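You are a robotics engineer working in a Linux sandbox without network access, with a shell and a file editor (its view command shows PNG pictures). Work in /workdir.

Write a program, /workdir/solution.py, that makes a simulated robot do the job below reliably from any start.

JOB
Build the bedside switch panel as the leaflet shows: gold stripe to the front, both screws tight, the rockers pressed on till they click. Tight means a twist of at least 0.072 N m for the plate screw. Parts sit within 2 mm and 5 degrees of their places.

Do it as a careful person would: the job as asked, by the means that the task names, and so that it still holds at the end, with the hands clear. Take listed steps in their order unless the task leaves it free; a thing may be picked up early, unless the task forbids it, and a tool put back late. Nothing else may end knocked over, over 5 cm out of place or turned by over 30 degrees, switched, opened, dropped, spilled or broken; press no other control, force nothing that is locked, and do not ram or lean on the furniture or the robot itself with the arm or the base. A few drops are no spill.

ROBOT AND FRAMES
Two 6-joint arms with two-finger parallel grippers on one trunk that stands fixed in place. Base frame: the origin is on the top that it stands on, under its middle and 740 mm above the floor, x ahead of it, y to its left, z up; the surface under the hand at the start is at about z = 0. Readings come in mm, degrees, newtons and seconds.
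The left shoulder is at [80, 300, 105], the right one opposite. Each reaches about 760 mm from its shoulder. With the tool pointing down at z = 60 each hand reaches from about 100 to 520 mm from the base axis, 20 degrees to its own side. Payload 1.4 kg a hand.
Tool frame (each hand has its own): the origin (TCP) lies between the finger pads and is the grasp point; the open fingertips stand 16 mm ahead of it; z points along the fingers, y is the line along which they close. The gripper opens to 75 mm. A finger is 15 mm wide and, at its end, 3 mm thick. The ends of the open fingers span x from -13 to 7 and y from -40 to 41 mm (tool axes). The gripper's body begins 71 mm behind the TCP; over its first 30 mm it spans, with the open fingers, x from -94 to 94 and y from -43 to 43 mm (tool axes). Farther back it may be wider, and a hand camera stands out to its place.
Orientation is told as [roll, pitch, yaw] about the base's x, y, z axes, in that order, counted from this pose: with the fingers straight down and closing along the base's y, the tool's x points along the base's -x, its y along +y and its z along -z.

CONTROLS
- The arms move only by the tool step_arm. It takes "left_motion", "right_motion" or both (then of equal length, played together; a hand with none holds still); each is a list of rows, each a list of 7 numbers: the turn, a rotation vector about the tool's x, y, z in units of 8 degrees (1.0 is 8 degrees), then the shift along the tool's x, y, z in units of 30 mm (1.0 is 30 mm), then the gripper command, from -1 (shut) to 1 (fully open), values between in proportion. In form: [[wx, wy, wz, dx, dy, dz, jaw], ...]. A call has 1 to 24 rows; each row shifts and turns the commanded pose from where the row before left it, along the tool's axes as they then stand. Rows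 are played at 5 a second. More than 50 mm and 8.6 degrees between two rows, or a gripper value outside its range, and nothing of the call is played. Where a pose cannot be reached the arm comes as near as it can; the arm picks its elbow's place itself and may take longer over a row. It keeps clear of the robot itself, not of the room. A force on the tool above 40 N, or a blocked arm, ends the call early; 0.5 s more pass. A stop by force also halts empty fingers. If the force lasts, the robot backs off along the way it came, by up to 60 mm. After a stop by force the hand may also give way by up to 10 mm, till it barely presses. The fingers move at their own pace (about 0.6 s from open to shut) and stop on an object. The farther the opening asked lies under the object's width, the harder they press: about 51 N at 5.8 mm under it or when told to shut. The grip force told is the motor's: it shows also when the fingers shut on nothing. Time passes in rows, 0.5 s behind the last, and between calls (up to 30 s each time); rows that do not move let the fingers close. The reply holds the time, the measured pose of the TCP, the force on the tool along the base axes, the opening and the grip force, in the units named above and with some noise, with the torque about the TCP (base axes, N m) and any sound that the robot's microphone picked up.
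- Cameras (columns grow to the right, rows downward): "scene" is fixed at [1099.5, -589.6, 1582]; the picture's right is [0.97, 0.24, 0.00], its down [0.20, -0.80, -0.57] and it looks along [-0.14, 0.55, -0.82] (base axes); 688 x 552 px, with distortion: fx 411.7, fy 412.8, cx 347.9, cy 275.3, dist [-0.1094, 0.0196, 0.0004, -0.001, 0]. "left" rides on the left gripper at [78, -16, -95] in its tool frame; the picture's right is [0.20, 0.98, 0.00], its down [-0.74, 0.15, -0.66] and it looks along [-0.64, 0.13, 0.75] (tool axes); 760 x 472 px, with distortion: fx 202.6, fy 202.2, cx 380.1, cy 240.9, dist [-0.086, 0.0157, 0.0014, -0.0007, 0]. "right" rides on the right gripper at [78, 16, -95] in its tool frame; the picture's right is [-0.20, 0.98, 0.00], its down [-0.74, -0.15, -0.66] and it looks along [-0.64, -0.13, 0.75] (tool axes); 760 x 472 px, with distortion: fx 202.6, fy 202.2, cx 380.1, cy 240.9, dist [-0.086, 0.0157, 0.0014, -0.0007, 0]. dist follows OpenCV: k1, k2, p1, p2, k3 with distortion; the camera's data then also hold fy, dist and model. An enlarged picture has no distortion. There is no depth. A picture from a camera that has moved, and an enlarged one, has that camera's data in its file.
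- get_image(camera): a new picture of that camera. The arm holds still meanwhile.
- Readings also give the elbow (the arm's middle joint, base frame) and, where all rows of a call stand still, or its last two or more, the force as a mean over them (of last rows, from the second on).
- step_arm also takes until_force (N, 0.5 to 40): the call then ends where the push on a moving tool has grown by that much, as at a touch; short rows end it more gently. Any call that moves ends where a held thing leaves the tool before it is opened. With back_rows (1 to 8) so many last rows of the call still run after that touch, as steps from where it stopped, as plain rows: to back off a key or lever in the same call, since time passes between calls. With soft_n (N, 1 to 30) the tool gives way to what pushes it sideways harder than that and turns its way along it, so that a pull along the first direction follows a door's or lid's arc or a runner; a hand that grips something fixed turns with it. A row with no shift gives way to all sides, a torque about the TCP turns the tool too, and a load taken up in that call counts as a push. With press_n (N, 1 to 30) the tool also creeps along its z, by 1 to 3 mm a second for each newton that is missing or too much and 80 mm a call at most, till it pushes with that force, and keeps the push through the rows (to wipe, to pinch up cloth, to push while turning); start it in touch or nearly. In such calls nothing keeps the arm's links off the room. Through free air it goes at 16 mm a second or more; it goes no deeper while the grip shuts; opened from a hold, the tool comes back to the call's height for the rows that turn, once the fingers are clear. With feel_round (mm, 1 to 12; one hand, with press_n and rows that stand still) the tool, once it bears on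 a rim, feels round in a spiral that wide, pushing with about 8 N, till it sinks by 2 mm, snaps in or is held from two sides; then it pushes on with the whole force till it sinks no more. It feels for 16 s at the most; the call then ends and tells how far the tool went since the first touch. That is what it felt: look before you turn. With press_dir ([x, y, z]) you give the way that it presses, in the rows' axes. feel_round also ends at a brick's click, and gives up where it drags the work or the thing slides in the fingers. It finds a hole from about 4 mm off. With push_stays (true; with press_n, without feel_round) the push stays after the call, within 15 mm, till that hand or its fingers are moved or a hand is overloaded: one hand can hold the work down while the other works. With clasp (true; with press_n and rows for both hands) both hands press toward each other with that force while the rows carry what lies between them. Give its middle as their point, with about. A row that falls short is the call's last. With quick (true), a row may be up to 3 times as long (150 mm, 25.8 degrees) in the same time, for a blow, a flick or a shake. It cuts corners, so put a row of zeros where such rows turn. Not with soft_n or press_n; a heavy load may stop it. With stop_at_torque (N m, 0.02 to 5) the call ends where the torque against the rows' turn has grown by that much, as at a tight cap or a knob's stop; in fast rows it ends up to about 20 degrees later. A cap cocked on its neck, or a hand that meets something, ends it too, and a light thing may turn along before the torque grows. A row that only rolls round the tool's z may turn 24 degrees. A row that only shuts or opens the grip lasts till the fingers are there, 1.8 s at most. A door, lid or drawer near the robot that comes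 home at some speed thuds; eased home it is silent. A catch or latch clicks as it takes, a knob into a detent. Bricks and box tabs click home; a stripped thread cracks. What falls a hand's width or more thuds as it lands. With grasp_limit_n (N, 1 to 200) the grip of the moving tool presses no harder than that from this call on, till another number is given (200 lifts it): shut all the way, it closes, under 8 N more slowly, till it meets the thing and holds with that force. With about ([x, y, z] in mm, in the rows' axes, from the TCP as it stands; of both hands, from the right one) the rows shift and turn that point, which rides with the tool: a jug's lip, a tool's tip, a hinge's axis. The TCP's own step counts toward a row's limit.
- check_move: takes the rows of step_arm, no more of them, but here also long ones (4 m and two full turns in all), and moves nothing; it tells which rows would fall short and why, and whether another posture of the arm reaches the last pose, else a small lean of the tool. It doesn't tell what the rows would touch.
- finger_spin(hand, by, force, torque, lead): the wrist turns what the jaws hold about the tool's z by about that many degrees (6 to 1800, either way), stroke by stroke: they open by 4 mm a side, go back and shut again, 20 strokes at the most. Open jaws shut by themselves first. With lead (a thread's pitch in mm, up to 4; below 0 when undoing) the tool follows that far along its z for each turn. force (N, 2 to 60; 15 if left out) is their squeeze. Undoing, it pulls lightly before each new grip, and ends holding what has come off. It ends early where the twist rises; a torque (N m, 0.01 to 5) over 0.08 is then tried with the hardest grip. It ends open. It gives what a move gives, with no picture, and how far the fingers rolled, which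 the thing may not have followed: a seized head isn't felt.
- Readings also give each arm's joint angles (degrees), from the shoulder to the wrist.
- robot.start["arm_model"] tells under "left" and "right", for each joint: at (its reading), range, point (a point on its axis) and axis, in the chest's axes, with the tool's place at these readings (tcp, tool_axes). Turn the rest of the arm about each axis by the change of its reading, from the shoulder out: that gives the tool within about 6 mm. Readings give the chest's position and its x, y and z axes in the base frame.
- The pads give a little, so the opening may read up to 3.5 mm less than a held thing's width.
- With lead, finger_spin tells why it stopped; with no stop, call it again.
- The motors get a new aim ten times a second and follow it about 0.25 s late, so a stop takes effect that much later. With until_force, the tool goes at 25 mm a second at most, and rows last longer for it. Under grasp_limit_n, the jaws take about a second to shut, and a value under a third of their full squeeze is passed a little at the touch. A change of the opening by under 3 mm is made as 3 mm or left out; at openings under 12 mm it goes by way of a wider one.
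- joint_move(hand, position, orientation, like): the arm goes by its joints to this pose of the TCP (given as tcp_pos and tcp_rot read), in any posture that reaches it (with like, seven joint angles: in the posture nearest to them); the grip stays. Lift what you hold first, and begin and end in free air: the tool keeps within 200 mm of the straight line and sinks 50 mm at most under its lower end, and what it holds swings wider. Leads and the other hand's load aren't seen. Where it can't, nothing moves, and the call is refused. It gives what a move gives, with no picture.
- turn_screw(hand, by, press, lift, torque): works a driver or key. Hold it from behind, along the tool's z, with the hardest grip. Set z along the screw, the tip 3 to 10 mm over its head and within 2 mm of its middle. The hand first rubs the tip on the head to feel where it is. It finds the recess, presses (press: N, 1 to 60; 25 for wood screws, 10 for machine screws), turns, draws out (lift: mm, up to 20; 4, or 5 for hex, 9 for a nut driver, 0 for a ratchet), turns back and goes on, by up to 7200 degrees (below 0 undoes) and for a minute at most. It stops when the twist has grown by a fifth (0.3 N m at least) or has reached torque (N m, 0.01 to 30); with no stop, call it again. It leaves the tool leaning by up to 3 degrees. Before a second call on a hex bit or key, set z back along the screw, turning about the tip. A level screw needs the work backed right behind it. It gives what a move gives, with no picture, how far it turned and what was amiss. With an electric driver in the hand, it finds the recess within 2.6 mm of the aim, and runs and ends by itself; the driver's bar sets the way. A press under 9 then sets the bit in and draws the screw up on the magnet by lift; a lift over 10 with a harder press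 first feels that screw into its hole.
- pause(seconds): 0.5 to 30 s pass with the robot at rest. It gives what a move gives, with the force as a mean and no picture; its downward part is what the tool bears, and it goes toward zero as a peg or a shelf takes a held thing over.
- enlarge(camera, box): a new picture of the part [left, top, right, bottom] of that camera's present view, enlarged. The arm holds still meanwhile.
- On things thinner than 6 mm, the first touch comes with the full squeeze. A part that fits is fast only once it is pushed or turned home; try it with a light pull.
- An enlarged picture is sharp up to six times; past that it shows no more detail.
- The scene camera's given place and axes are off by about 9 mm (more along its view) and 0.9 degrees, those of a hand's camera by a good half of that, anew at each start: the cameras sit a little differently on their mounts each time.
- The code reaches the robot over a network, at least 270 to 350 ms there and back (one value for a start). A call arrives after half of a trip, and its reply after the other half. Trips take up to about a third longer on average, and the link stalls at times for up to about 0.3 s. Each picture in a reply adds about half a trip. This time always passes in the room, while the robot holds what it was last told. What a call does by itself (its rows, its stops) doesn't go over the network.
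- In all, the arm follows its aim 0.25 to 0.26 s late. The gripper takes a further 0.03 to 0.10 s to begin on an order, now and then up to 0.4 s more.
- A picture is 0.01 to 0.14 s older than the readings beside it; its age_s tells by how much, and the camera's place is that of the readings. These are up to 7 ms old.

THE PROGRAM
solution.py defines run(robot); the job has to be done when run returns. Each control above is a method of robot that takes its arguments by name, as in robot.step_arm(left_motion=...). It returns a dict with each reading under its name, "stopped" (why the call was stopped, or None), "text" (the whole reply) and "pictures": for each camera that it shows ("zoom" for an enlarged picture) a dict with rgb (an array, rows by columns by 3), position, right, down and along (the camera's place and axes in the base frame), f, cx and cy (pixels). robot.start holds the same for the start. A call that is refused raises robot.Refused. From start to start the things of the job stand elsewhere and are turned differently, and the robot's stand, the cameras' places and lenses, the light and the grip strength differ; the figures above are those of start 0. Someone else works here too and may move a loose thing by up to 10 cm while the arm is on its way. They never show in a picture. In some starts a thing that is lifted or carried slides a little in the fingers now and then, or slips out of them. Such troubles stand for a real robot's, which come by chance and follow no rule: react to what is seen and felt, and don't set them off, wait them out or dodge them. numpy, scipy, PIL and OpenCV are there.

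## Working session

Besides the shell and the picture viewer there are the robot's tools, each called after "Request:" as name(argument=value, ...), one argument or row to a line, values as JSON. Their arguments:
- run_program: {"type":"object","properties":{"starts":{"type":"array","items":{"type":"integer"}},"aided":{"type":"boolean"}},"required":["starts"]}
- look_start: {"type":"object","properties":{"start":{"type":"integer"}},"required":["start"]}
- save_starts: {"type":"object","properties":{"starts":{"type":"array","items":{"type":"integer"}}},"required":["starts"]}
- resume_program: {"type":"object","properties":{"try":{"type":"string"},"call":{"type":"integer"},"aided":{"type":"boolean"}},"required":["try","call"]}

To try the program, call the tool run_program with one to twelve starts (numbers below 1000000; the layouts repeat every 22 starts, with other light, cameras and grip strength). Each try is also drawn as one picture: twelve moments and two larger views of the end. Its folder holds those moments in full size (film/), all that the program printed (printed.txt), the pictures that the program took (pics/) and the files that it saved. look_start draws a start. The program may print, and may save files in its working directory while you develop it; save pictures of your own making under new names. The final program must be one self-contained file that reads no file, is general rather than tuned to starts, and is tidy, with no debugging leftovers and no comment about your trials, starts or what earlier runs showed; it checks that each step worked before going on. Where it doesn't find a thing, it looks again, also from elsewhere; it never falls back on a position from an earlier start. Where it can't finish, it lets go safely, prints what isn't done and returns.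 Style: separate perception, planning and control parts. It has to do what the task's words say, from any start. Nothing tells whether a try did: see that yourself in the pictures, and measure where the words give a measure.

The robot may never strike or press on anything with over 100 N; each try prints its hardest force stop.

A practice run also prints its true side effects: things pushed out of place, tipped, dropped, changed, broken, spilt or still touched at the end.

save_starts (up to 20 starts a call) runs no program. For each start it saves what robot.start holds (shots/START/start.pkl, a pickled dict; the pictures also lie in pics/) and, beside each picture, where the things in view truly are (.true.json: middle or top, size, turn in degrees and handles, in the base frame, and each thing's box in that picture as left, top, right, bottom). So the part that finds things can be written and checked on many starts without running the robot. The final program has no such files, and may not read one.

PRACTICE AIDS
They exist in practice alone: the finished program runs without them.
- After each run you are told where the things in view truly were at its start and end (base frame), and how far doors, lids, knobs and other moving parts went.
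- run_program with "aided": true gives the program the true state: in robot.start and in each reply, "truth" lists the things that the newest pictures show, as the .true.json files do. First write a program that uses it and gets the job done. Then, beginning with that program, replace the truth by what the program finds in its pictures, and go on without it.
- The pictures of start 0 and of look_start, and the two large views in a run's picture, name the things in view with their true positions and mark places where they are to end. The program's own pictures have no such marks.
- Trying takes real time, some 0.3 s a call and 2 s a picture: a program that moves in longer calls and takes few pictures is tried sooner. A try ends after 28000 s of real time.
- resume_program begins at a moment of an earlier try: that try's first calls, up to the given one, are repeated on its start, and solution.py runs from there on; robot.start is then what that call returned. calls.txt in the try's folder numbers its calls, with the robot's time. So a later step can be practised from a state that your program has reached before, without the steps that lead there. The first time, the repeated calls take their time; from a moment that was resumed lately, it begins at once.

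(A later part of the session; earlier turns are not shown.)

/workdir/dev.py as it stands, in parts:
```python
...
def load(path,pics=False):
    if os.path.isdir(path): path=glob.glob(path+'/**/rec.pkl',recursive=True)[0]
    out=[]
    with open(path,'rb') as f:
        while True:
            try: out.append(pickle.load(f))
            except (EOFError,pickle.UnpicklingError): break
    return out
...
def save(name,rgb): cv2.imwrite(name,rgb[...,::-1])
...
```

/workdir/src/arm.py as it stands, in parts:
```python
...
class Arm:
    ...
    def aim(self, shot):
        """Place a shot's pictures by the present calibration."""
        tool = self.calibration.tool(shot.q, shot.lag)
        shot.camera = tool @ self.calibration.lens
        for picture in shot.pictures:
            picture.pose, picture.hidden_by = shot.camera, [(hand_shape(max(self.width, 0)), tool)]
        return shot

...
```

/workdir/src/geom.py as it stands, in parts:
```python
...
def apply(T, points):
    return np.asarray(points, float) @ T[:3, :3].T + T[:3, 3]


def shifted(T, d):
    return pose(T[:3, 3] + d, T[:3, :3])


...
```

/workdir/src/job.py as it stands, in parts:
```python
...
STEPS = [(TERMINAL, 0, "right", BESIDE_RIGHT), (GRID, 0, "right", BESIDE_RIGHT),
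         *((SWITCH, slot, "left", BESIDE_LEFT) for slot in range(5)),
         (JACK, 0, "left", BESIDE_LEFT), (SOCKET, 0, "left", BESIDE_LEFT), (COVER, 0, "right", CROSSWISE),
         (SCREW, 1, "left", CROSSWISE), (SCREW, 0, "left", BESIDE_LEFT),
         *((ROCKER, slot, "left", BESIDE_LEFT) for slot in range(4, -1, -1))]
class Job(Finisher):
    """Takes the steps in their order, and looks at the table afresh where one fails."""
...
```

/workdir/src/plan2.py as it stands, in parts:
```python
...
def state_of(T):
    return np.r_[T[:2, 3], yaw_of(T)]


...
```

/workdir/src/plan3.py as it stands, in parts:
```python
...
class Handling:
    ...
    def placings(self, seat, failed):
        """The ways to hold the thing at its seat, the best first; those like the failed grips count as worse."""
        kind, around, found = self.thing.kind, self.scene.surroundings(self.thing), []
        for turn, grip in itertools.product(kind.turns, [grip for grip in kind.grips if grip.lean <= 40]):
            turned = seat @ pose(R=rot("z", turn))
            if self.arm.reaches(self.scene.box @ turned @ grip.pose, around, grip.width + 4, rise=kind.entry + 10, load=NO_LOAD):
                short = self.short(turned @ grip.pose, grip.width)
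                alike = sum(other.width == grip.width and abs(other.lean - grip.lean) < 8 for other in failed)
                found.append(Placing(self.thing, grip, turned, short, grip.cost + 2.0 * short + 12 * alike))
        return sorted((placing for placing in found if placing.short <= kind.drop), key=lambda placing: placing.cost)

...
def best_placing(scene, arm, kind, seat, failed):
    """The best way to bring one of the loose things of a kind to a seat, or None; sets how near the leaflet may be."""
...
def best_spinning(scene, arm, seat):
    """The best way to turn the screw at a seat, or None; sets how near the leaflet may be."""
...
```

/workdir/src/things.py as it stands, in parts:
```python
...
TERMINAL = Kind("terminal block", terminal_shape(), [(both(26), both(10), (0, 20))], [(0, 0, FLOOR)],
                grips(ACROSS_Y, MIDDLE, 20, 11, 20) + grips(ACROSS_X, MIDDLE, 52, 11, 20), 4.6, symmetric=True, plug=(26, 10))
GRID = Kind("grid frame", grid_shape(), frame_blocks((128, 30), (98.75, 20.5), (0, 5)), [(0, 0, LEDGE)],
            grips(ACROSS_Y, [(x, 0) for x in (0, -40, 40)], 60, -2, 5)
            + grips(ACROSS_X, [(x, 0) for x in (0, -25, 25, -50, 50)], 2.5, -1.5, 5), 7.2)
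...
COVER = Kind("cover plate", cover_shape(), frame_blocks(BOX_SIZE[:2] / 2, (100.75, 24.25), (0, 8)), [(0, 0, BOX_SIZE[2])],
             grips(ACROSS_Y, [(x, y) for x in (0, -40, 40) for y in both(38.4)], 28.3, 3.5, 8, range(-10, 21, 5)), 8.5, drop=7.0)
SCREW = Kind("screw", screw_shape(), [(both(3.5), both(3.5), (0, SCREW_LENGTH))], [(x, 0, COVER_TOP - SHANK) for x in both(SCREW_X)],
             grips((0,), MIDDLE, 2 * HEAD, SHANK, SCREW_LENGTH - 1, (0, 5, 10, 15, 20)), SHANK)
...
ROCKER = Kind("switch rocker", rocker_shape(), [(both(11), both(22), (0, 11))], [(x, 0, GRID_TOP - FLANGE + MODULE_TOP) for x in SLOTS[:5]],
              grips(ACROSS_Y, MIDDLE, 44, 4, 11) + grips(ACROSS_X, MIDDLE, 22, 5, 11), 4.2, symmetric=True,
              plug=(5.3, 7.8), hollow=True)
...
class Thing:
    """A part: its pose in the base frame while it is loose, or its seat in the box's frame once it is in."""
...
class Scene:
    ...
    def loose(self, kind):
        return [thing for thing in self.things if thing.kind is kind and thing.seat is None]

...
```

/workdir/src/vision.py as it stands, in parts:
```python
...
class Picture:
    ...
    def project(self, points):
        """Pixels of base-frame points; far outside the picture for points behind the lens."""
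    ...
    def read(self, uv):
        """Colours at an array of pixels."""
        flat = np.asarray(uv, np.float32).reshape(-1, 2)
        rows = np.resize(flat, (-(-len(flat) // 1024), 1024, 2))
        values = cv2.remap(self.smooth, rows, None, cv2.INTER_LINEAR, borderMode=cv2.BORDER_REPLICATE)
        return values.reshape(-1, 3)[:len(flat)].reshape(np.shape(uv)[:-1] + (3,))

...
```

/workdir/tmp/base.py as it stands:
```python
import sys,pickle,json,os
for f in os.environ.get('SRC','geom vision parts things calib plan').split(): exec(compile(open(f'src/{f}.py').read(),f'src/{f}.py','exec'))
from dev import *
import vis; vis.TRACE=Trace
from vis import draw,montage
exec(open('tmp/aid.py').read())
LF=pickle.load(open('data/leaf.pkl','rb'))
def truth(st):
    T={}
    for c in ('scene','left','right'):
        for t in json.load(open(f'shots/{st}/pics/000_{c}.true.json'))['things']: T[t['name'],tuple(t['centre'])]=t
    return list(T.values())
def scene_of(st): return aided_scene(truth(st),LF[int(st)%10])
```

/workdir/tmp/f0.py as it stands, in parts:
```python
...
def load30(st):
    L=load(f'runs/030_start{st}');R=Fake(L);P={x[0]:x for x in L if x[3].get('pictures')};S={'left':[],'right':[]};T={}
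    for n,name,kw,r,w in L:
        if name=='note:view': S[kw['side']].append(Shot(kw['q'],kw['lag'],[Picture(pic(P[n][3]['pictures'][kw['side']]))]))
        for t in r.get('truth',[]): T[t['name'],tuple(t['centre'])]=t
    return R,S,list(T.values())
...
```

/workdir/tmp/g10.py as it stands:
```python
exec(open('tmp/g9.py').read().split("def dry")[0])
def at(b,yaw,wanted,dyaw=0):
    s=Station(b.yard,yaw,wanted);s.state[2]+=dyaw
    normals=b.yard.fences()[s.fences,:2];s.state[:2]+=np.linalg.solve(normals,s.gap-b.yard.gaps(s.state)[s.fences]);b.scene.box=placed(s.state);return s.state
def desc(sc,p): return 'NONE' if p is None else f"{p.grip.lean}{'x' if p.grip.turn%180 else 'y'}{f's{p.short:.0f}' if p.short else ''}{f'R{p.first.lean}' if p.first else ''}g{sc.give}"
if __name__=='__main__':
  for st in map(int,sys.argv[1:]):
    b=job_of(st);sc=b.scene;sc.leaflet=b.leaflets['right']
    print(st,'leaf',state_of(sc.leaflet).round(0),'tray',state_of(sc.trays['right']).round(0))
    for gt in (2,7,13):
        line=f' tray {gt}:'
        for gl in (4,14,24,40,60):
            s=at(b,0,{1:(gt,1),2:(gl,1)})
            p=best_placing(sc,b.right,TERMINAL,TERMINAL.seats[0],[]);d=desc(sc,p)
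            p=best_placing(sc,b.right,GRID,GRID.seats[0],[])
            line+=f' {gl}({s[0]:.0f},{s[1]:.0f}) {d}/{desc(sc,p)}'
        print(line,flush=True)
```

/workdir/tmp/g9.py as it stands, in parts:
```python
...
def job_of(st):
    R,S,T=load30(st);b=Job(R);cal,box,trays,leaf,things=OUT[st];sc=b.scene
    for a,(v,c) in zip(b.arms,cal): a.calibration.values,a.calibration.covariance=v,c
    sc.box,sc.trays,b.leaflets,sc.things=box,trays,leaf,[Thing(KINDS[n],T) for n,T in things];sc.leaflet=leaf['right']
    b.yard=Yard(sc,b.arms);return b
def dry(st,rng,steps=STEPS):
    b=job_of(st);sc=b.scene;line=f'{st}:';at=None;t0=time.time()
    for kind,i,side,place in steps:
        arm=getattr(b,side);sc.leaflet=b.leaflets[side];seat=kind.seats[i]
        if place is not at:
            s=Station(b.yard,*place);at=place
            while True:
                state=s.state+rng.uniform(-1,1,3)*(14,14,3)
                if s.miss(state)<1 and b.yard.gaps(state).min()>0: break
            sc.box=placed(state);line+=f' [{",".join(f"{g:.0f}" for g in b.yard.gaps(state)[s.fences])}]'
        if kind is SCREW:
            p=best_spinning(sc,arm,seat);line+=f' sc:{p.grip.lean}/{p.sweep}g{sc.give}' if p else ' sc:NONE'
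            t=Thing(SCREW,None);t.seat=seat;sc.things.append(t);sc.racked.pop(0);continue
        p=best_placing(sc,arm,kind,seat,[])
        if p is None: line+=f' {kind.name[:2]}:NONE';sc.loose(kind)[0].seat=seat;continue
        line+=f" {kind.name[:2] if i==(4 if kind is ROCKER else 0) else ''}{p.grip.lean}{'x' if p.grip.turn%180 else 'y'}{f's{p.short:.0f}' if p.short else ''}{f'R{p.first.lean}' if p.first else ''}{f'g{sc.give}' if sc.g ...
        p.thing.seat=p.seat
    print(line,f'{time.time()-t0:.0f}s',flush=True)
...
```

```bash
cd /workdir && ls shots runs | head -120 | tr '\n' ' '; cat > tmp/l9.py <<'E'
exec(open('tmp/f0.py').read())
L=pickle.load(open('data/leaf.pkl','rb'))
for k,v in (L.items() if isinstance(L,dict) else enumerate(L)):
    try: print(k,state_of(v).round(0))
    except Exception as e: print(k,type(v),str(v)[:100])
OUT=pickle.load(open('data/cal30.pkl','rb'))
for st,(cal,box,trays,leaf,things) in OUT.items(): print(st,state_of(leaf['left']).round(0),state_of(leaf['right']).round(0),state_of(trays['left']).round(0),state_of(trays['right']).round(0))
E
./py tmp/l9.py; cat src/parts.py | sed -n 1,40p; grep -n "def leaflet_shape" -A22 src/parts.py
```

```text
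runs: 002_start1 003_start1 004_start1 004_start14 004_start19 004_start3 004_start6 004_start7 005_start1 006_start1 007_start1 008_start1 008_start3 008_start7 009_start0 009_start1 009_start2 009_start3 009_start4 009_start5 009_start6 009_start7 009_start8 009_start9 010_start1 010_start3 010_start6 011_start1 011_start3 012_start1 013_start0 013_start1 013_start3 014_start1 014_start3 015_start0 015_start1 016_start0 017_start0 018_start0 019_start0 020_start0 021_start0 022_start0 023_start0 024_start0 025_start0 026_start0 027_start0 028_start0 028_start1 028_start2 028_start3 028_start4 028_start5 028_start7 028_start9 030_start11 030_start12 030_start15 030_start16 030_start17 030_start18 030_start19 030_start21  shots: 0 1 11 12 13 14 15 16 17 18 19 2 20 21 3 4 5 6 7 8 9 0 [299.  24.  93.]
1 [309. -12.  93.]
2 [300.  13.  87.]
3 [305.  -1.  90.]
4 [298.  17.  89.]
5 [307.  -5.  90.]
6 [303.  -6.  92.]
7 [305. -33.  90.]
8 [307.   1.  90.]
9 [303. -14.  88.]
11 [296.  36.  92.] [298.  36.  92.] [474. 315.  90.] [ 475. -295.   88.]
12 [299.   2.  92.] [303.  -1.  91.] [477. 315.  89.] [ 481. -298.   81.]
15 [302.   1.  90.] [310.   2.  89.] [475. 315.  89.] [ 477. -303.   82.]
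16 [304.   1.  90.] [307.  -0.  90.] [475. 315.  90.] [ 474. -332.   97.]
17 [302. -34.  93.] [307. -35.  93.] [474. 266.  90.] [ 483. -338.   86.]
18 [303.   1.  90.] [305.  -2.  90.] [476. 315.  89.] [ 471. -314.   84.]
19 [310. -45.  92.] [317. -45.  91.] [476. 315.  90.] [ 470. -306.   91.]
21 [304.   3.  90.] [306.  -1.  90.] [475. 316.  90.] [ 469. -345.   94.]


# ======================================================================================
# The things of the job (origin in the middle of the underside, front toward -y)
# ======================================================================================

BOX_SIZE, WALL, FLOOR, LEDGE = np.array([269.0, 105.0, 47.0]), 3.8, 6.0, 39.8
GRID_TOP, COVER_TOP, FLANGE, MODULE_TOP = LEDGE + 5.0, 55.0, 15.6, 26.3
SLOTS = (-87.5, -62.5, -37.5, -12.5, 12.5, 37.5, 75.0)
SCREW_X, SCREW_LENGTH, SHANK, HEAD, BLOCK_TOP = 120.0, 25.0, 20.0, 4.2, 11.8
BLOCK_HOLES = ((-21.9, 0.0, 1.7), (21.9, 0.0, 1.7))
TRAY_HALF, TRAY_FLOOR, TRAY_RIM, BATTENS = np.array([140.0, 135.0]), 4.0, 9.0, 14.0
LEANING = pose((0, 0, 5.5), rot("x", 60))


def box_shape():
    x, y, z = BOX_SIZE / (2, 2, 1)
    s = Shape().block((-x, x), (-y, y), (0, z), fillet=0.3, corner=1.7, filled=False).cuboid((-x, x), (-y, y), (0, FLOOR))
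    s.rim((WALL - x, x - WALL), (WALL - y, y - WALL), z, out=-1)
    s.rim((WALL - x, x - WALL), (WALL - y, y - WALL), FLOOR, out=0, weight=0.4)
    s.block((-29.5, 29.5), (-13.5, 13.5), (FLOOR, 10.6), corner=1.5, foot=1, filled=False)
    s.rim((-26.5, 26.5), (-10.5, 10.5), 10.6, out=-1).rim((-26.5, 26.5), (-10.5, 10.5), FLOOR, out=0)
    for k in (-1, 1):
        s.cuboid((-x, x), (k * y, k * (y - WALL)), (0, z)).cuboid((k * x, k * (x - WALL)), (-y, y), (0, z))
        s.cuboid((-29.5, 29.5), (k * 10.5, k * 13.5), (FLOOR, 10.6)).cuboid((k * 26.5, k * 29.5), (-13.5, 13.5), (FLOOR, 10.6))
        s.block(sorted((k * 104, k * (x - 2))), (-30, 30), (FLOOR, LEDGE), foot=1)
        s.circle((k * SCREW_X, 0, LEDGE), 2.7, out=-1)
        s.rod(k * 110, 19, (LEDGE + 0.5, LEDGE + 5), 3).circle((k * 110, 19, 46.7), 1.5, out=1, count=8)
    return s


def grid_shape():
    s = Shape().block((-128, 128), (-30, 30), (0, 5), fillet=0.3, corner=2, foot=1, filled=False)
    bars = (-100, -75, -50, -25, 0, 25, 50, 100)
    for a, b in zip(bars, bars[1:]):
        s.rim((a + 1.25, b - 1.25), (-20.5, 20.5), 5, Z, -1).rim((a + 1.25, b - 1.25), (-20.5, 20.5), 0, -Z, -1)
    for a in bars[1:-1]:
        s.cuboid((a - 1.25, a + 1.25), (-20.5, 20.5), (0, 5))
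    for k in (-1, 1):
        s.cuboid((-128, 128), (k * 20.5, k * 30), (0, 5)).cuboid((k * 98.75, k * 128), (-30, 30), (0, 5))
118:def leaflet_shape():
119-    """The leaning leaflet with its two dark drawings; the origin lies under the middle of its lower edge."""
120-    board = Shape().rim((-210, 210), (0, 297), 0, out=0).cuboid((-210, 210), (0, 297), (-6, 0))
121-    board.rim((12.8, 188.4), (10.6, 78.2), 0, out=0, weight=2).rim((36, 165.6), (29.8, 59), 0, out=0, weight=2)
122-    drawing = [(-164, 39.4), (-52.8, 10.6), (-36.8, 41), (-37.2, 58.2), (-146.8, 85.8), (-163.2, 56.6)]
123-    for a, b in zip(drawing, drawing[1:] + drawing[:1]):
124-        board.line((*a, 0), (*b, 0), Z, weight=2)
125-    return Shape().add(board, LEANING)
126-
127-
128-def hand_shape(width):
129-    """The gripper in its tool frame: the fingers' edges, and solids for the fingers and the body."""
130-    s = Shape()
131-    for k in (-1, 1):
132-        def at(x, y, z):
133-            return np.array([x, k * (width / 2 + y), z])
134-        ridge = [at(6, 3.92, 12), at(6, 8.1, -11.6), at(6, 17.84, -35)]
135-        for a, b in zip(ridge, ridge[1:]):
136-            out = unit(np.cross(b - a, X))
137-            s.line(a, b, X, unit(out * np.sign(out[1]) * k - 0.5 * X), 1.5)
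138-        s.line(at(6.26, 0.6, 15.6), at(6.26, 2.0, 15.6), X, Z, weight=3)
139-        s.line(at(-8.6, 0.2, 13), at(-33, 1.0, -15), -k * Y, unit(np.array([-1, 0, 0.7])))
140-        s.line(at(4, 0.2, 15.9), at(-7.6, 0.2, 15.9), -k * Y, Z)
```

```bash
cd /workdir && cat > tmp/l10.py <<'E'
from PIL import Image
import glob
ims=[]
for s in (13,14,20,19,17,7):
    f=glob.glob(f'shots/{s}/pics/*scene.png')[0]
    ims.append(Image.open(f).convert('RGB'))
    print(s,ims[-1].size)
W=500;H=400
m=Image.new('RGB',(W*3,H*2))
for i,im in enumerate(ims): m.paste(im.resize((W,H)),(i%3*W,i//3*H))
m.save('tmp/m1.png')
E
./py tmp/l10.py; ls runs/028_start7 runs/028_start7/film
```

```text
13 (688, 552)
14 (688, 552)
20 (688, 552)
19 (688, 552)
17 (688, 552)
7 (688, 552)
runs/028_start7:
calls.txt
film
film.png
pics
printed.txt
rec.pkl
solution.py

runs/028_start7/film:
00_0s.png
01_62s.png
02_129s.png
03_204s.png
04_314s.png
05_484s.png
06_741s.png
07_912s.png
08_1123s.png
09_1387s.png
10_1796s.png
11_2176s.png
```

View /workdir/tmp/m1.png

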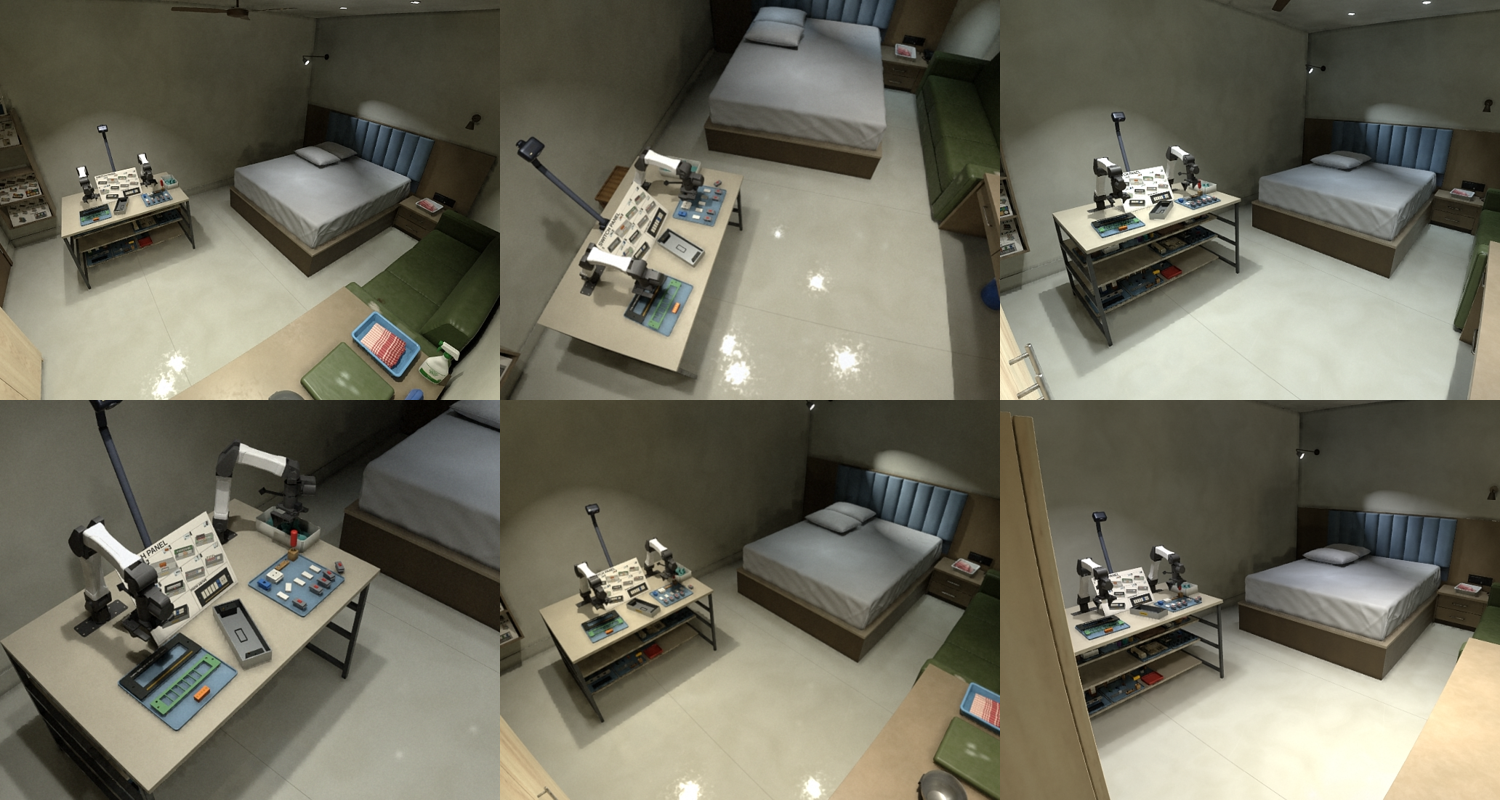

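View /workdir/runs/028_start7/film.png

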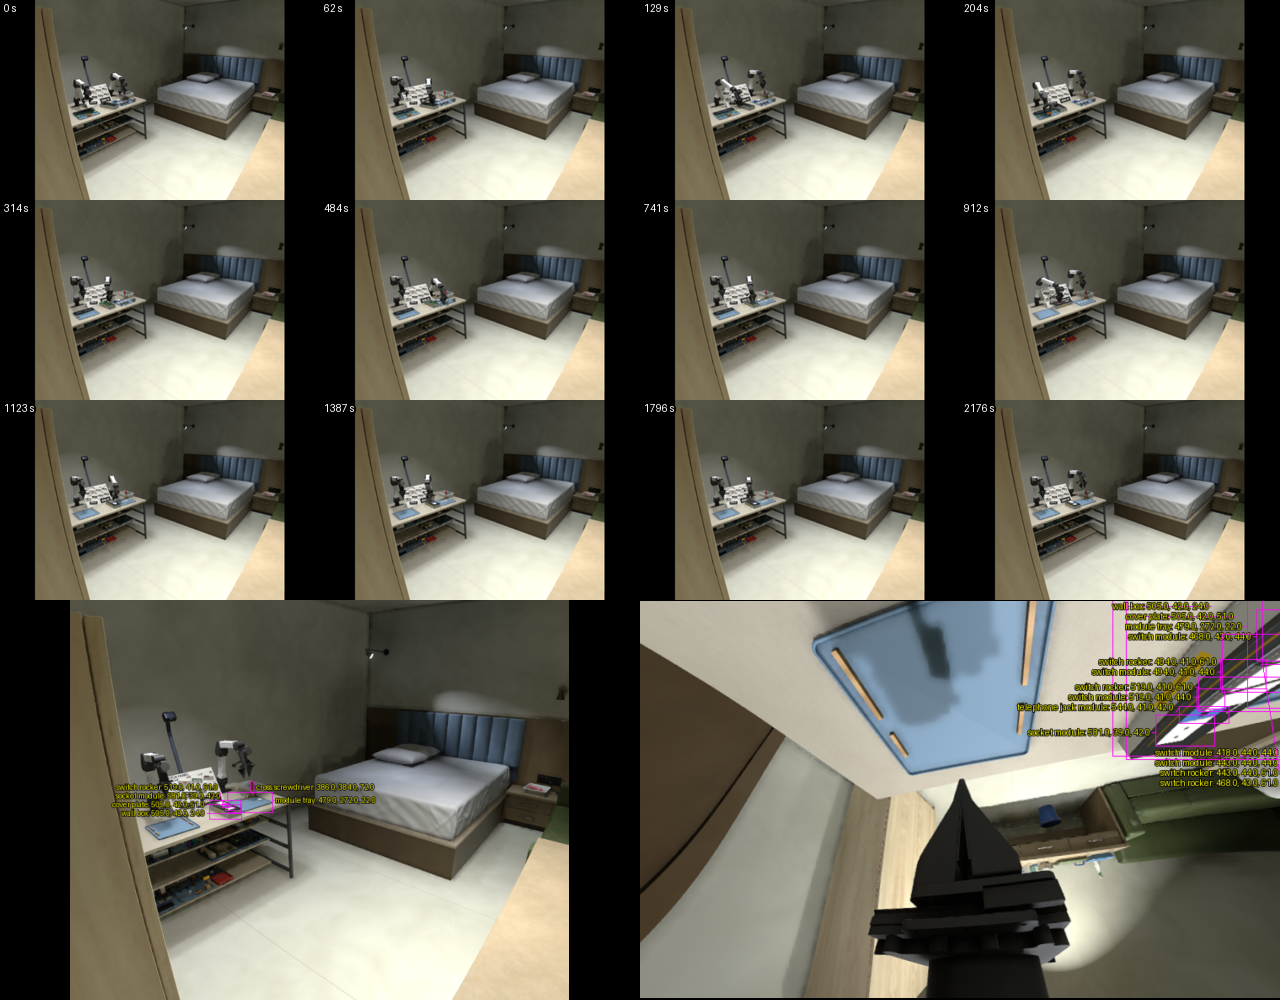

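```bash
cd /workdir && ls runs/030_start19/pics | head -40 | tr '\n' ' '; cat > tmp/l10.py <<'E'
from PIL import Image
import glob
fs=sorted(glob.glob('runs/030_start19/pics/*right*.png'))[:6]
print(fs)
ims=[Image.open(f).convert('RGB') for f in fs]
W=740;H=460
m=Image.new('RGB',(W*2,H*3))
for i,im in enumerate(ims): m.paste(im.resize((W,H)),(i%2*W,i//2*H))
m.save('tmp/m1.png')
E
./py tmp/l10.py
```

```text
000_left.json 000_left.png 000_right.json 000_right.png 000_scene.json 000_scene.png 006_left.json 006_left.png 010_left.json 010_left.png 013_left.json 013_left.png 015_left.json 015_left.png 023_right.json 023_right.png 027_right.json 027_right.png 030_right.json 030_right.png 032_right.json 032_right.png ['runs/030_start19/pics/000_right.png', 'runs/030_start19/pics/023_right.png', 'runs/030_start19/pics/027_right.png', 'runs/030_start19/pics/030_right.png', 'runs/030_start19/pics/032_right.png']
```

View /workdir/tmp/m1.png

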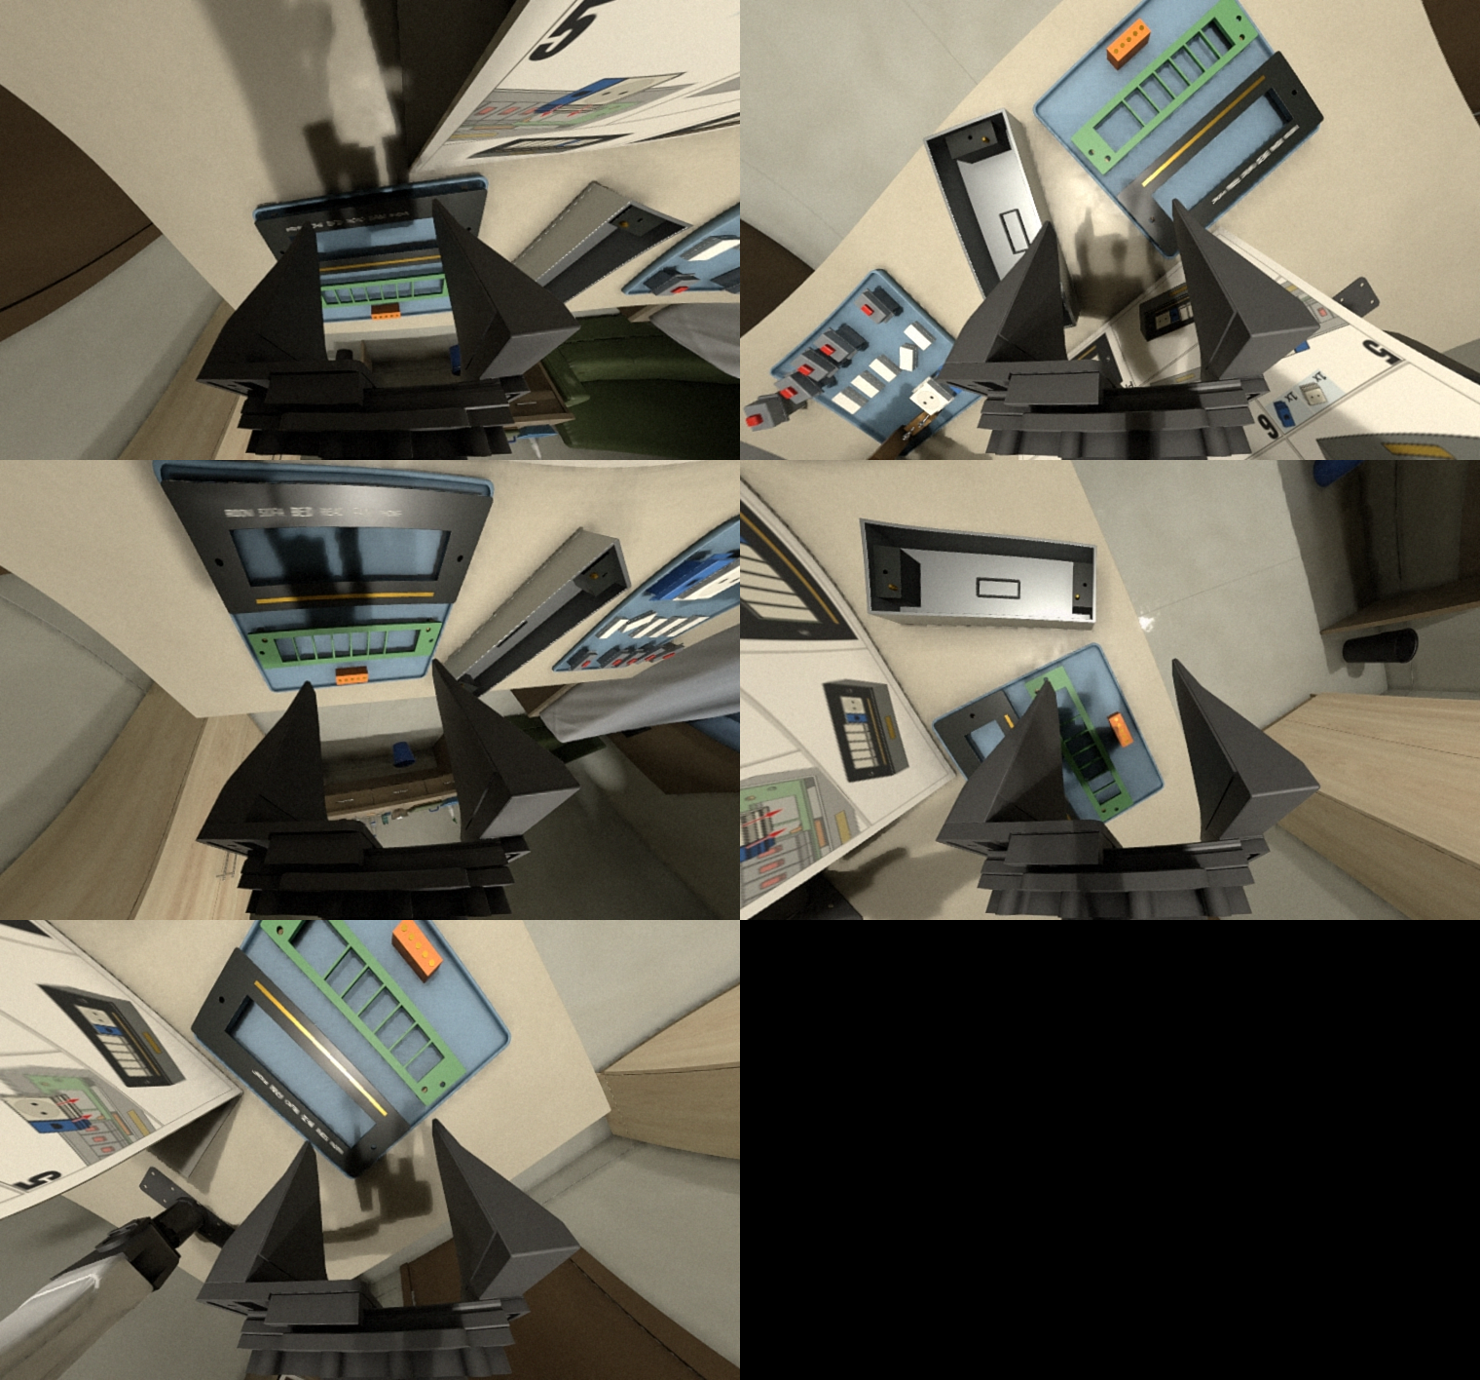

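```bash
cd /workdir && cat > tmp/g11.py <<'E'
exec(open('tmp/g10.py').read().split("if __name__")[0])
src=open('src/plan3.py').read().replace('grip.lean <= 40','grip.lean <= 55');exec(src)
st=int(sys.argv[1])
b=job_of(st);sc=b.scene;sc.leaflet=b.leaflets['right']
for dyaw in (-30,-15,0,15,30):
    line=f'{st} yaw {dyaw}:'
    for gl in (6,24,50):
        s=at(b,0,{1:(5,1),2:(gl,1)},dyaw)
        p=best_placing(sc,b.right,TERMINAL,TERMINAL.seats[0],[]);d=desc(sc,p)
        p=best_placing(sc,b.right,GRID,GRID.seats[0],[])
        line+=f' {gl}({s[0]:.0f},{s[1]:.0f}) {d}/{desc(sc,p)}'
    print(line,flush=True)
L=sc.leaflet
for dy in (0,15,30,42):
    sc.leaflet=shifted(L,dy*Y);line=f'{st} slid {dy}:'
    for gl in (6,14,24):
        s=at(b,0,{1:(8,1),2:(gl,1)})
        p=best_placing(sc,b.right,TERMINAL,TERMINAL.seats[0],[]);d=desc(sc,p)
        p=best_placing(sc,b.right,GRID,GRID.seats[0],[])
        line+=f' {gl} {d}/{desc(sc,p)}'
    for gl,gt in ((16,17),(26,30),(36,43)):
        s=at(b,90,{1:(gt,1),2:(gl,1)})
        line+=' co '+desc(sc,best_placing(sc,b.right,COVER,COVER.seats[0],[]))
    print(line,flush=True)
E
(./py tmp/g11.py 17 > tmp/o1.txt &) ; ./py tmp/g11.py 19; sleep 8; cat tmp/o1.txt
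```

```text
19 yaw -30: 6(466,-48) NONE/NONE 24(484,-48) NONE/NONE 50(510,-48) NONE/NONE
19 yaw -15: 6(468,-75) NONE/NONE 24(486,-75) NONE/NONE 50(512,-75) NONE/NONE
19 yaw 0: 6(459,-109) NONE/30yg-5 24(477,-108) NONE/30yg0 50(503,-108) NONE/NONE
19 yaw 15: 6(467,-75) NONE/30yg-2 24(485,-75) NONE/NONE 50(511,-75) NONE/NONE
19 yaw 30: 6(466,-48) NONE/30yg10 24(484,-48) NONE/NONE 50(510,-48) NONE/NONE
19 slid 0: 6 NONE/30yg-5 14 NONE/30yg-2 24 NONE/30yg6 co NONE co NONE co NONE
19 slid 15: 6 NONE/30yg-5 14 45xR15g10/30yg-5 24 45xR15g10/30yg-2 co 20yg6 co NONE co NONE
19 slid 30: 6 40xg0/25yg-5 14 40xg0/30yg-5 24 40xg0/30yg-5 co 20yg-2 co 20yg3 co 20yg10
19 slid 42: 6 -10xR15g-5/0xg0 14 -10xR15g-5/0xg0 24 -10xR15g-5/0xg-2 co 15yg-5 co 20yg-5 co 20yg3
17 yaw -30: 6(454,-78) 45xR20g0/NONE 24(472,-79) 45xR20g10/NONE 50(499,-80) NONE/NONE
17 yaw -15: 6(461,-105) NONE/NONE 24(479,-106) NONE/NONE 50(505,-108) NONE/NONE
17 yaw 0: 6(457,-138) 45xR20g10/45yg-2 24(476,-139) NONE/NONE 50(502,-141) 45xR20g10/NONE
17 yaw 15: 6(457,-105) NONE/45yg3 24(475,-106) NONE/NONE 50(501,-108) NONE/NONE
17 yaw 30: 6(459,-78) NONE/NONE 24(477,-79) NONE/NONE 50(504,-81) NONE/NONE
17 slid 0: 6 45xR20g10/45yg0 14 NONE/45yg6 24 NONE/NONE co 20yg0 co 20yg10 co NONE
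17 slid 15: 6 40xg0/20yg-2 14 40xg3/20yg3 24 -10xR20g3/30yg6 co 20yg-5 co 20yg0 co 20yg10
17 slid 30: 6 -5xR20g-5/20yg-5 14 -5xR20g-5/20yg-5 24 -5xR20g-5/20yg-2 co 15yg-5 co 20yg-5 co 20yg-2
17 slid 42: 6 20xg-5/5xg-5 14 20xg-5/5xg-5 24 20xg-5/5xg-5 co 0yg-5 co 5yg-5 co 15yg-5
```

```bash
cd /workdir && cat > tmp/l11.py <<'E'
exec(open('tmp/f0.py').read())
from PIL import Image, ImageDraw
OUT=pickle.load(open('data/cal30.pkl','rb'))
ims=[]
for st,side,k in ((19,'right',3),(11,'right',3),(19,'left',3),(11,'left',0)):
    R,S,T=load30(st);b=Job(R);cal,box,trays,leaf,things=OUT[st]
    for a,(v,c) in zip(b.arms,cal): a.calibration.values,a.calibration.covariance=v,c
    arm=getattr(b,side);pic=arm.aim(S[side][k]).pictures[0]
    f=sorted(__import__('glob').glob(f'runs/030_start{st}/pics/*{side}*.png'))[k+1]
    im=np.array(Image.open(f).convert('RGB')).astype(float);im=Image.fromarray((255*(im/255)**0.55).astype('uint8'))
    L=leaf[side];sg=-1 if side=='right' else 1
    c=pic.project(apply(L,[(sg*210,70,40)]))[0]
    x0,y0=c-(110,85);z=3.3
    im=im.crop((int(x0),int(y0),int(x0)+220,int(y0)+170)).resize((726,561),Image.LANCZOS);d=ImageDraw.Draw(im)
    for y in range(0,200,25):
        u,v=(pic.project(apply(L,[(sg*210,y,0)]))[0]-(int(x0),int(y0))+.5)*z;d.ellipse((u-2,v-2,u+2,v+2),fill='red');d.text((u+3,v),str(y),fill='red')
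    ims.append(im)
m=Image.new('RGB',(1452,1122))
for i,im in enumerate(ims): m.paste(im,(i%2*726,i//2*561))
m.save('tmp/m1.png')
E
./py tmp/l11.py; cat tmp/f0.py
```

```text
import os,time
os.environ['SRC']='geom vision parts things calib find plan plan2 plan3 arm bench survey build screw job'
exec(open('tmp/base.py').read())
STS=(11,12,15,16,17,18,19,21)
class Fake:
    def __init__(s,L):
        s.start=dict(L[0][3]);s.start['pictures']={c:pic(p) for c,p in s.start['pictures'].items()}
    def note(s,*a,**k): pass
def load30(st):
    L=load(f'runs/030_start{st}');R=Fake(L);P={x[0]:x for x in L if x[3].get('pictures')};S={'left':[],'right':[]};T={}
    for n,name,kw,r,w in L:
        if name=='note:view': S[kw['side']].append(Shot(kw['q'],kw['lag'],[Picture(pic(P[n][3]['pictures'][kw['side']]))]))
        for t in r.get('truth',[]): T[t['name'],tuple(t['centre'])]=t
    return R,S,list(T.values())
def fingers(a,S):
    c=a.calibration
    for o in S: o.pictures[0].pose=c.lens;o.pictures[0].hidden_by=[]
    f=locate(hand_shape(75),np.eye(4),[o.pictures[0] for o in S],lattice(x=(9,3),y=(9,1.5),z=(9,3)),1.5,[5,5,5,.7,.7,.7])
    a.survey.add_fingers(c.lens,f);a.survey.adjust();return f
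def calibrated(st):
    R,S,T=load30(st);A={};TS=tray_shape()
    for side in S:
        a=A[side]=Arm(R,side);f=fingers(a,S[side]);o=a.aim(S[side][2]);sg=a.kinematics.sign
        G=scan(BOX.shape,o.pictures,((380,620),(-140,140)),0,5,1)[0]
        b=locate(BOX.shape,G,o.pictures,lattice(x=(9,3),y=(9,3),z=(16,4),yaw=(3,1.5),roll=(3,3),pitch=(3,3)),2.5,[20]*3+[5]*3)
        a.survey.add('box',0,o,b);a.survey.adjust()
        G=scan(TS,[a.aim(o).pictures[0] for o in S[side]],((400,560),(sg*220,sg*420)),0,5,1)[0];G=G@pose(R=rot('z',90*round(wrap(90-yaw_of(G))/90)))
        for i in (3,0,1):
            o=a.aim(S[side][i]);g=spot(a.calibration,o,TS,a.survey.places.get('tray',G),6,2);a.survey.add('tray',0,o,g);a.survey.adjust()
        for o in S[side]: a.aim(o)
    return R,S,T,ATraceback (most recent call last):
  File "/workdir/tmp/l11.py", line 6, in <module>
    R,S,T=load30(st);b=Job(R);cal,box,trays,leaf,things=OUT[st]
          ~~~~~~^^^^
  File "<string>", line 10, in load30
  File "<string>", line 7, in __init__
TypeError: 'Picture' object is not callable
```

```bash
cd /workdir && sed -i 's/pic=arm.aim/P=arm.aim/; s/pic\.project/P.project/g' tmp/l11.py && ./py tmp/l11.py
```

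```text
(no output)
```

View /workdir/tmp/m1.png

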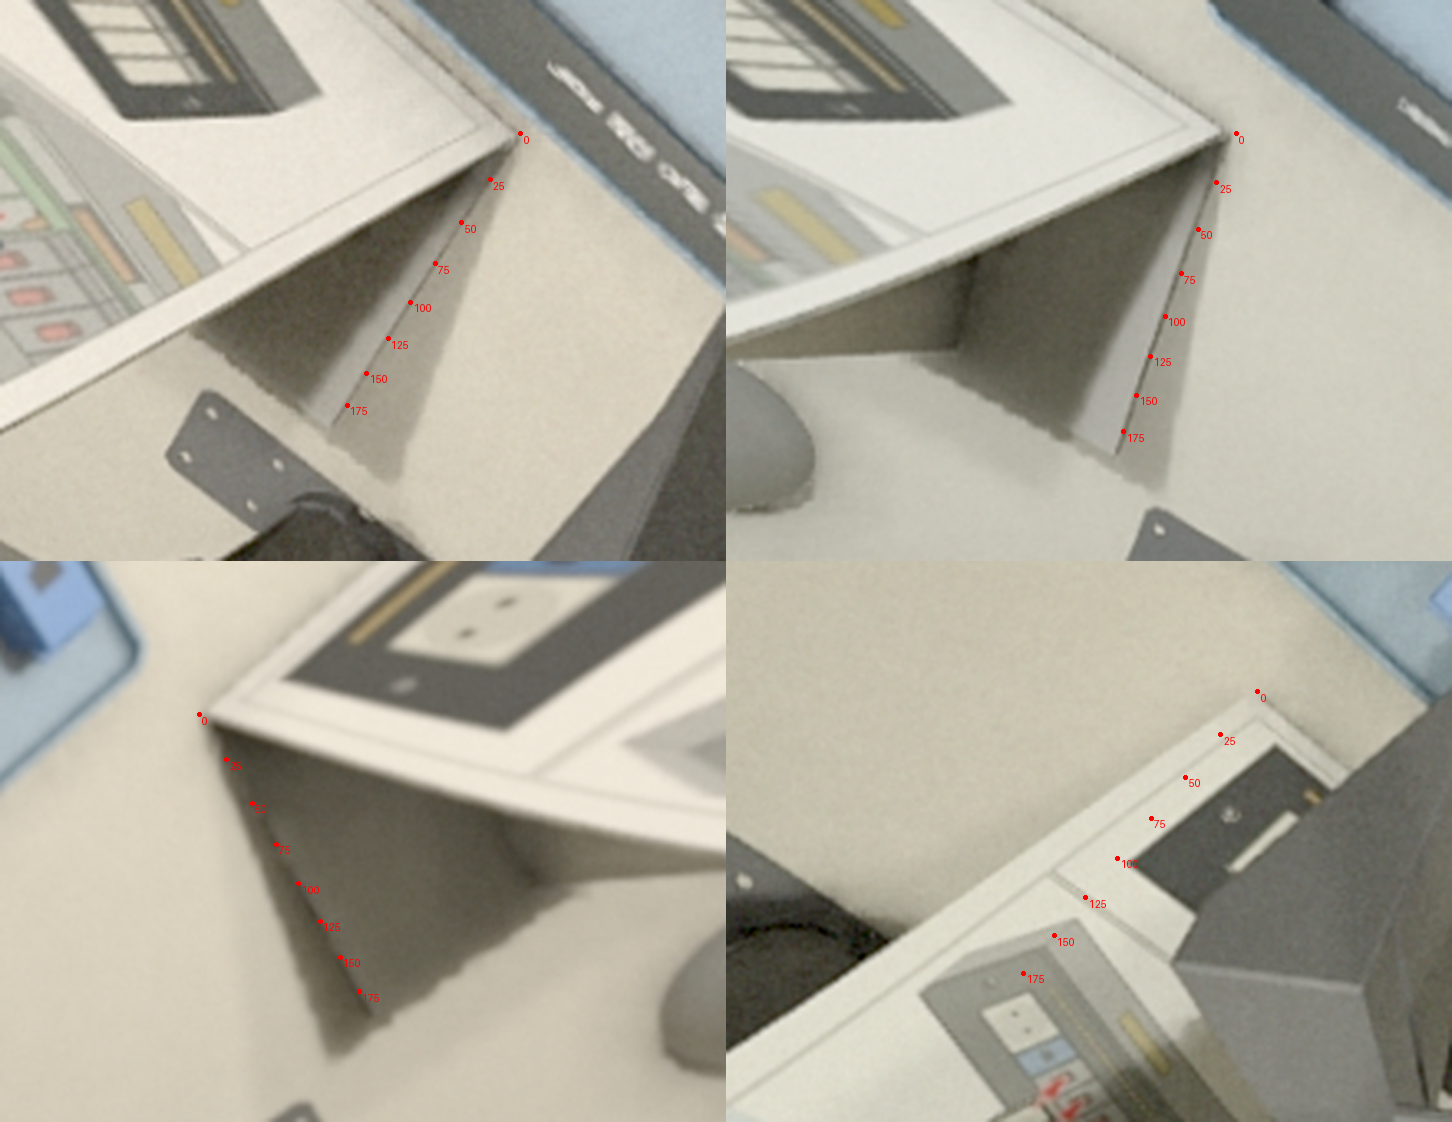

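```bash
cd /workdir
cat > tmp/g12.py <<'E'
exec(open('tmp/g10.py').read().split("if __name__")[0])
st=int(sys.argv[1])
for y in (-15,-5,5,15,25,36):
    b=job_of(st);sc=b.scene;line=f'{st} y={y}:'
    for s in b.leaflets: b.leaflets[s]=shifted(b.leaflets[s],(y-b.leaflets[s][1,3])*Y)
    for kind,i,side,place in STEPS:
        arm=getattr(b,side);sc.leaflet=b.leaflets[side];seat=kind.seats[i];at(b,*place)
        if kind is SCREW:
            p=best_spinning(sc,arm,seat);line+=f' sc:{p.grip.lean}/{p.sweep}g{sc.give}' if p else ' sc:NONE'
            t=Thing(SCREW,None);t.seat=seat;sc.things.append(t);sc.racked.pop(0);continue
        p=best_placing(sc,arm,kind,seat,[]);line+=' '+(kind.name[:2]+':' if i==(4 if kind is ROCKER else 0) else '')+desc(sc,p).replace('g-5','')
        if p: p.thing.seat=p.seat
        else: sc.loose(kind)[0].seat=seat
    print(line,flush=True)
E
(./py tmp/g12.py 11 > tmp/o1.txt; ./py tmp/g12.py 17 >> tmp/o1.txt ) & ./py tmp/g12.py 19; ./py tmp/g12.py 12; wait; cat tmp/o1.txt
```

```text
19 y=-15: te:40xg0 gr:30y sw:20x 0yR20 0yR20 5yR-10 -15xs6 te:15y so:25y co:20ys6g0 sc:5/170g-5 sc:0/170g-5 sw:0x 5y 0y 0y 0y
19 y=-5: te:-10xR15 gr:25y sw:20x 5yR20 10yR20 10yR-10 -15xs6 te:-5xs6 so:25y co:20ys6g-2 sc:5/170g-5 sc:5/170g-5 sw:0x 10y 5y 5y 0y
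19 y=5: te:0xR15 gr:0x sw:20x 20xs6 20xs6 0xs6R-10 -15xs6 te:-5xs6 so:30yg0 co:20ys6 sc:10/170g-5 sc:5/170g-5 sw:0x 25y 20y 15y 10y
19 y=15: te:20x gr:0x sw:20x 0xs6R20 -5xs6R20 30y -15xs6 te:-10xs6 so:-25xs6R0 co:15ys6 sc:20/130g-5 sc:5/170g-2 sw:-10xR0 25yg0 25y 20y 15y
19 y=25: te:15x gr:0x sw:-5xR25 -10xs6R20 -15xs6R20 35y -20xs6 te:-20xs6R0 so:-25xs6R0 co:10ys6 sc:20/120g-2 sc:10/100g-5 sw:-20xR0 35yR0 30y 25y 20y
19 y=36: te:15x gr:0x sw:-5xR30g3 25yR20 35yR20 40y -25xs6g3 te:-25xs6R0g3 so:-25xs6R0g3 co:10ys6 sc:20/100g0 sc:10/110g-2 sw:40yg0 40yR0 35y 25y 20y
12 y=-15: te:40xg0 gr:40y sw:20x 0yR20 0yR20 15y 10yR40 te:15y so:25y co:NONE sc:0/170g-5 sc:0/170g-5 sw:10y 5y 0y 0y 0y
12 y=-5: te:35x gr:35y sw:20x 5yR20 10yR20 15y 0xs6R40 te:20y so:25y co:20ys6g10 sc:0/170g-5 sc:5/170g-5 sw:15y 10y 10y 5y 0y
12 y=5: te:25x gr:25y sw:20x 20xs6 20xs6 25y 0xs6R40 te:-5xs6R0 so:-25xs6R0 co:20ys6g3 sc:5/170g-5 sc:5/170g-5 sw:0xR0 25y 20y 15y 10y
12 y=15: te:20x gr:0yg-2 sw:20x -5xs6R20 -5xs6R20 30y -10xs6R40 te:-10xs6R0 so:-25xs6R0 co:20ys6g-2 sc:10/170g-5 sc:5/170g0 sw:-10xR0 30y 25y 20y 15y
12 y=25: te:20x gr:0y sw:-5xR30 -10xs6R20 -20xs6R20 35y 40yg-2 te:-25xs6R0 so:-25xs6R0 co:20ys6 sc:15/130g-5 sc:10/100g-5 sw:-20xR0 35y 30y 25y 20y
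12 y=36: te:20x gr:0y sw:20xg6 25yR20 35yR20 40y 40yg3 te:-25xs6R0g3 so:-25xs6R0g3 co:15ys6 sc:20/110g-5 sc:10/110g-2 sw:40yg0 40y 35y 25y 20y
11 y=-15: te:40xg3 gr:40y sw:20x 0yR20 0yR15 5yR30 5y te:10y so:20y co:20ys6g0 sc:0/170g-5 sc:0/170g-5 sw:0x 5y 0y 0y 0y
11 y=-5: te:-10xR20g-2 gr:25yg-2 sw:20x 0yR20 0yR15 5yR30 10y te:15y so:20y co:20ys6g-2 sc:0/140g-5 sc:5/170g-5 sw:0x 5y 0y 0y 0y
11 y=5: te:-5xR20 gr:25y sw:20x 20xs6 20xs6 0xs6R30 0xs6 te:-5xs6 so:25yg0 co:20ys6 sc:10/170g-5 sc:5/170g-5 sw:0x 25y 20y 15y 10y
11 y=15: te:20x gr:15y sw:20x 0xs6R20 -5xs6R15 -5xs6R30 0xs6g0 te:-10xs6 so:-15xs6R0 co:20ys6 sc:15/170g-5 sc:5/170g0 sw:0xg0 30y 25y 20y 15y
11 y=25: te:20x gr:0y sw:-5xR20 -10xs6R20 -15xs6R15 -20xs6R30 -20xs6R0 te:-20xs6R0 so:-25xs6R0 co:15ys6 sc:20/120g-5 sc:10/110g-2 sw:-20xR0 35y 30y 25y 20y
11 y=36: te:20x gr:0y sw:0xR25g3 -25xs6R20 35yR15 -25xs6R30g0 -25xs6R0g3 te:-25xs6R0g3 so:-25xs6R0g3 co:10ys6 sc:20/100g-2 sc:10/170g3 sw:-25xR0g3 40y 35y 30y 20yg-2
17 y=-15: te:-10xR20g0 gr:20yg0 sw:20x 0yR15 5yR15 15xs6 15y te:-5xs6R0 so:25y co:20ys6 sc:0/170g-5 sc:5/170g-5 sw:15y 10y 5y 0y 0y
17 y=-5: te:-5xR20 gr:20y sw:20x 20xs6 20xs6 20xs6 20yg-2 te:-5xs6R0 so:30yg-2 co:15ys6 sc:5/140g-5 sc:10/120g-5 sw:-5xR0 25y 20y 15y 10y
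17 y=5: te:20x gr:5x sw:20x 25xs6 30xs6 -10xs6R15 -5xs6R0 te:-10xs6R0 so:-20xs6R0 co:15ys6 sc:15/170g-5 sc:10/130g0 sw:-5xR0 35y 30y 25y 20y
17 y=15: te:20x gr:0y sw:25x 30xs6 -15xs6R15 -15xs6R15 -15xs6R0 te:-20xs6R0 so:-20xs6R0 co:10ys6 sc:20/120g-5 sc:10/160g6 sw:-15xR0 40yg-2 35y 30y 20yg-2
17 y=25: te:20x gr:0y sw:-25xR45 -20xs6R15 -25xs6R15 -25xs6R15g-2 -25xs6R0g-2 te:-25xs6R0g-2 so:-25xs6R0g0 co:5ys6 sc:20/100g0 sc:20/40g0 sw:-25xR0g-2 40yg6 40yg-2 30yg0 25yg3
17 y=36: te:20x gr:0y sw:-25xR45g-2 40xs6g3 -25xs6R15g6 -25xs6R15g6 -25xs6R5g6 te:-20xs6R0g10 so:-25xs6R0g10 co:5ys6 sc:20/50g3 sc:20/40g6 sw:-25xR0g6 NONE 40yg3 35yg0 25yg10
```

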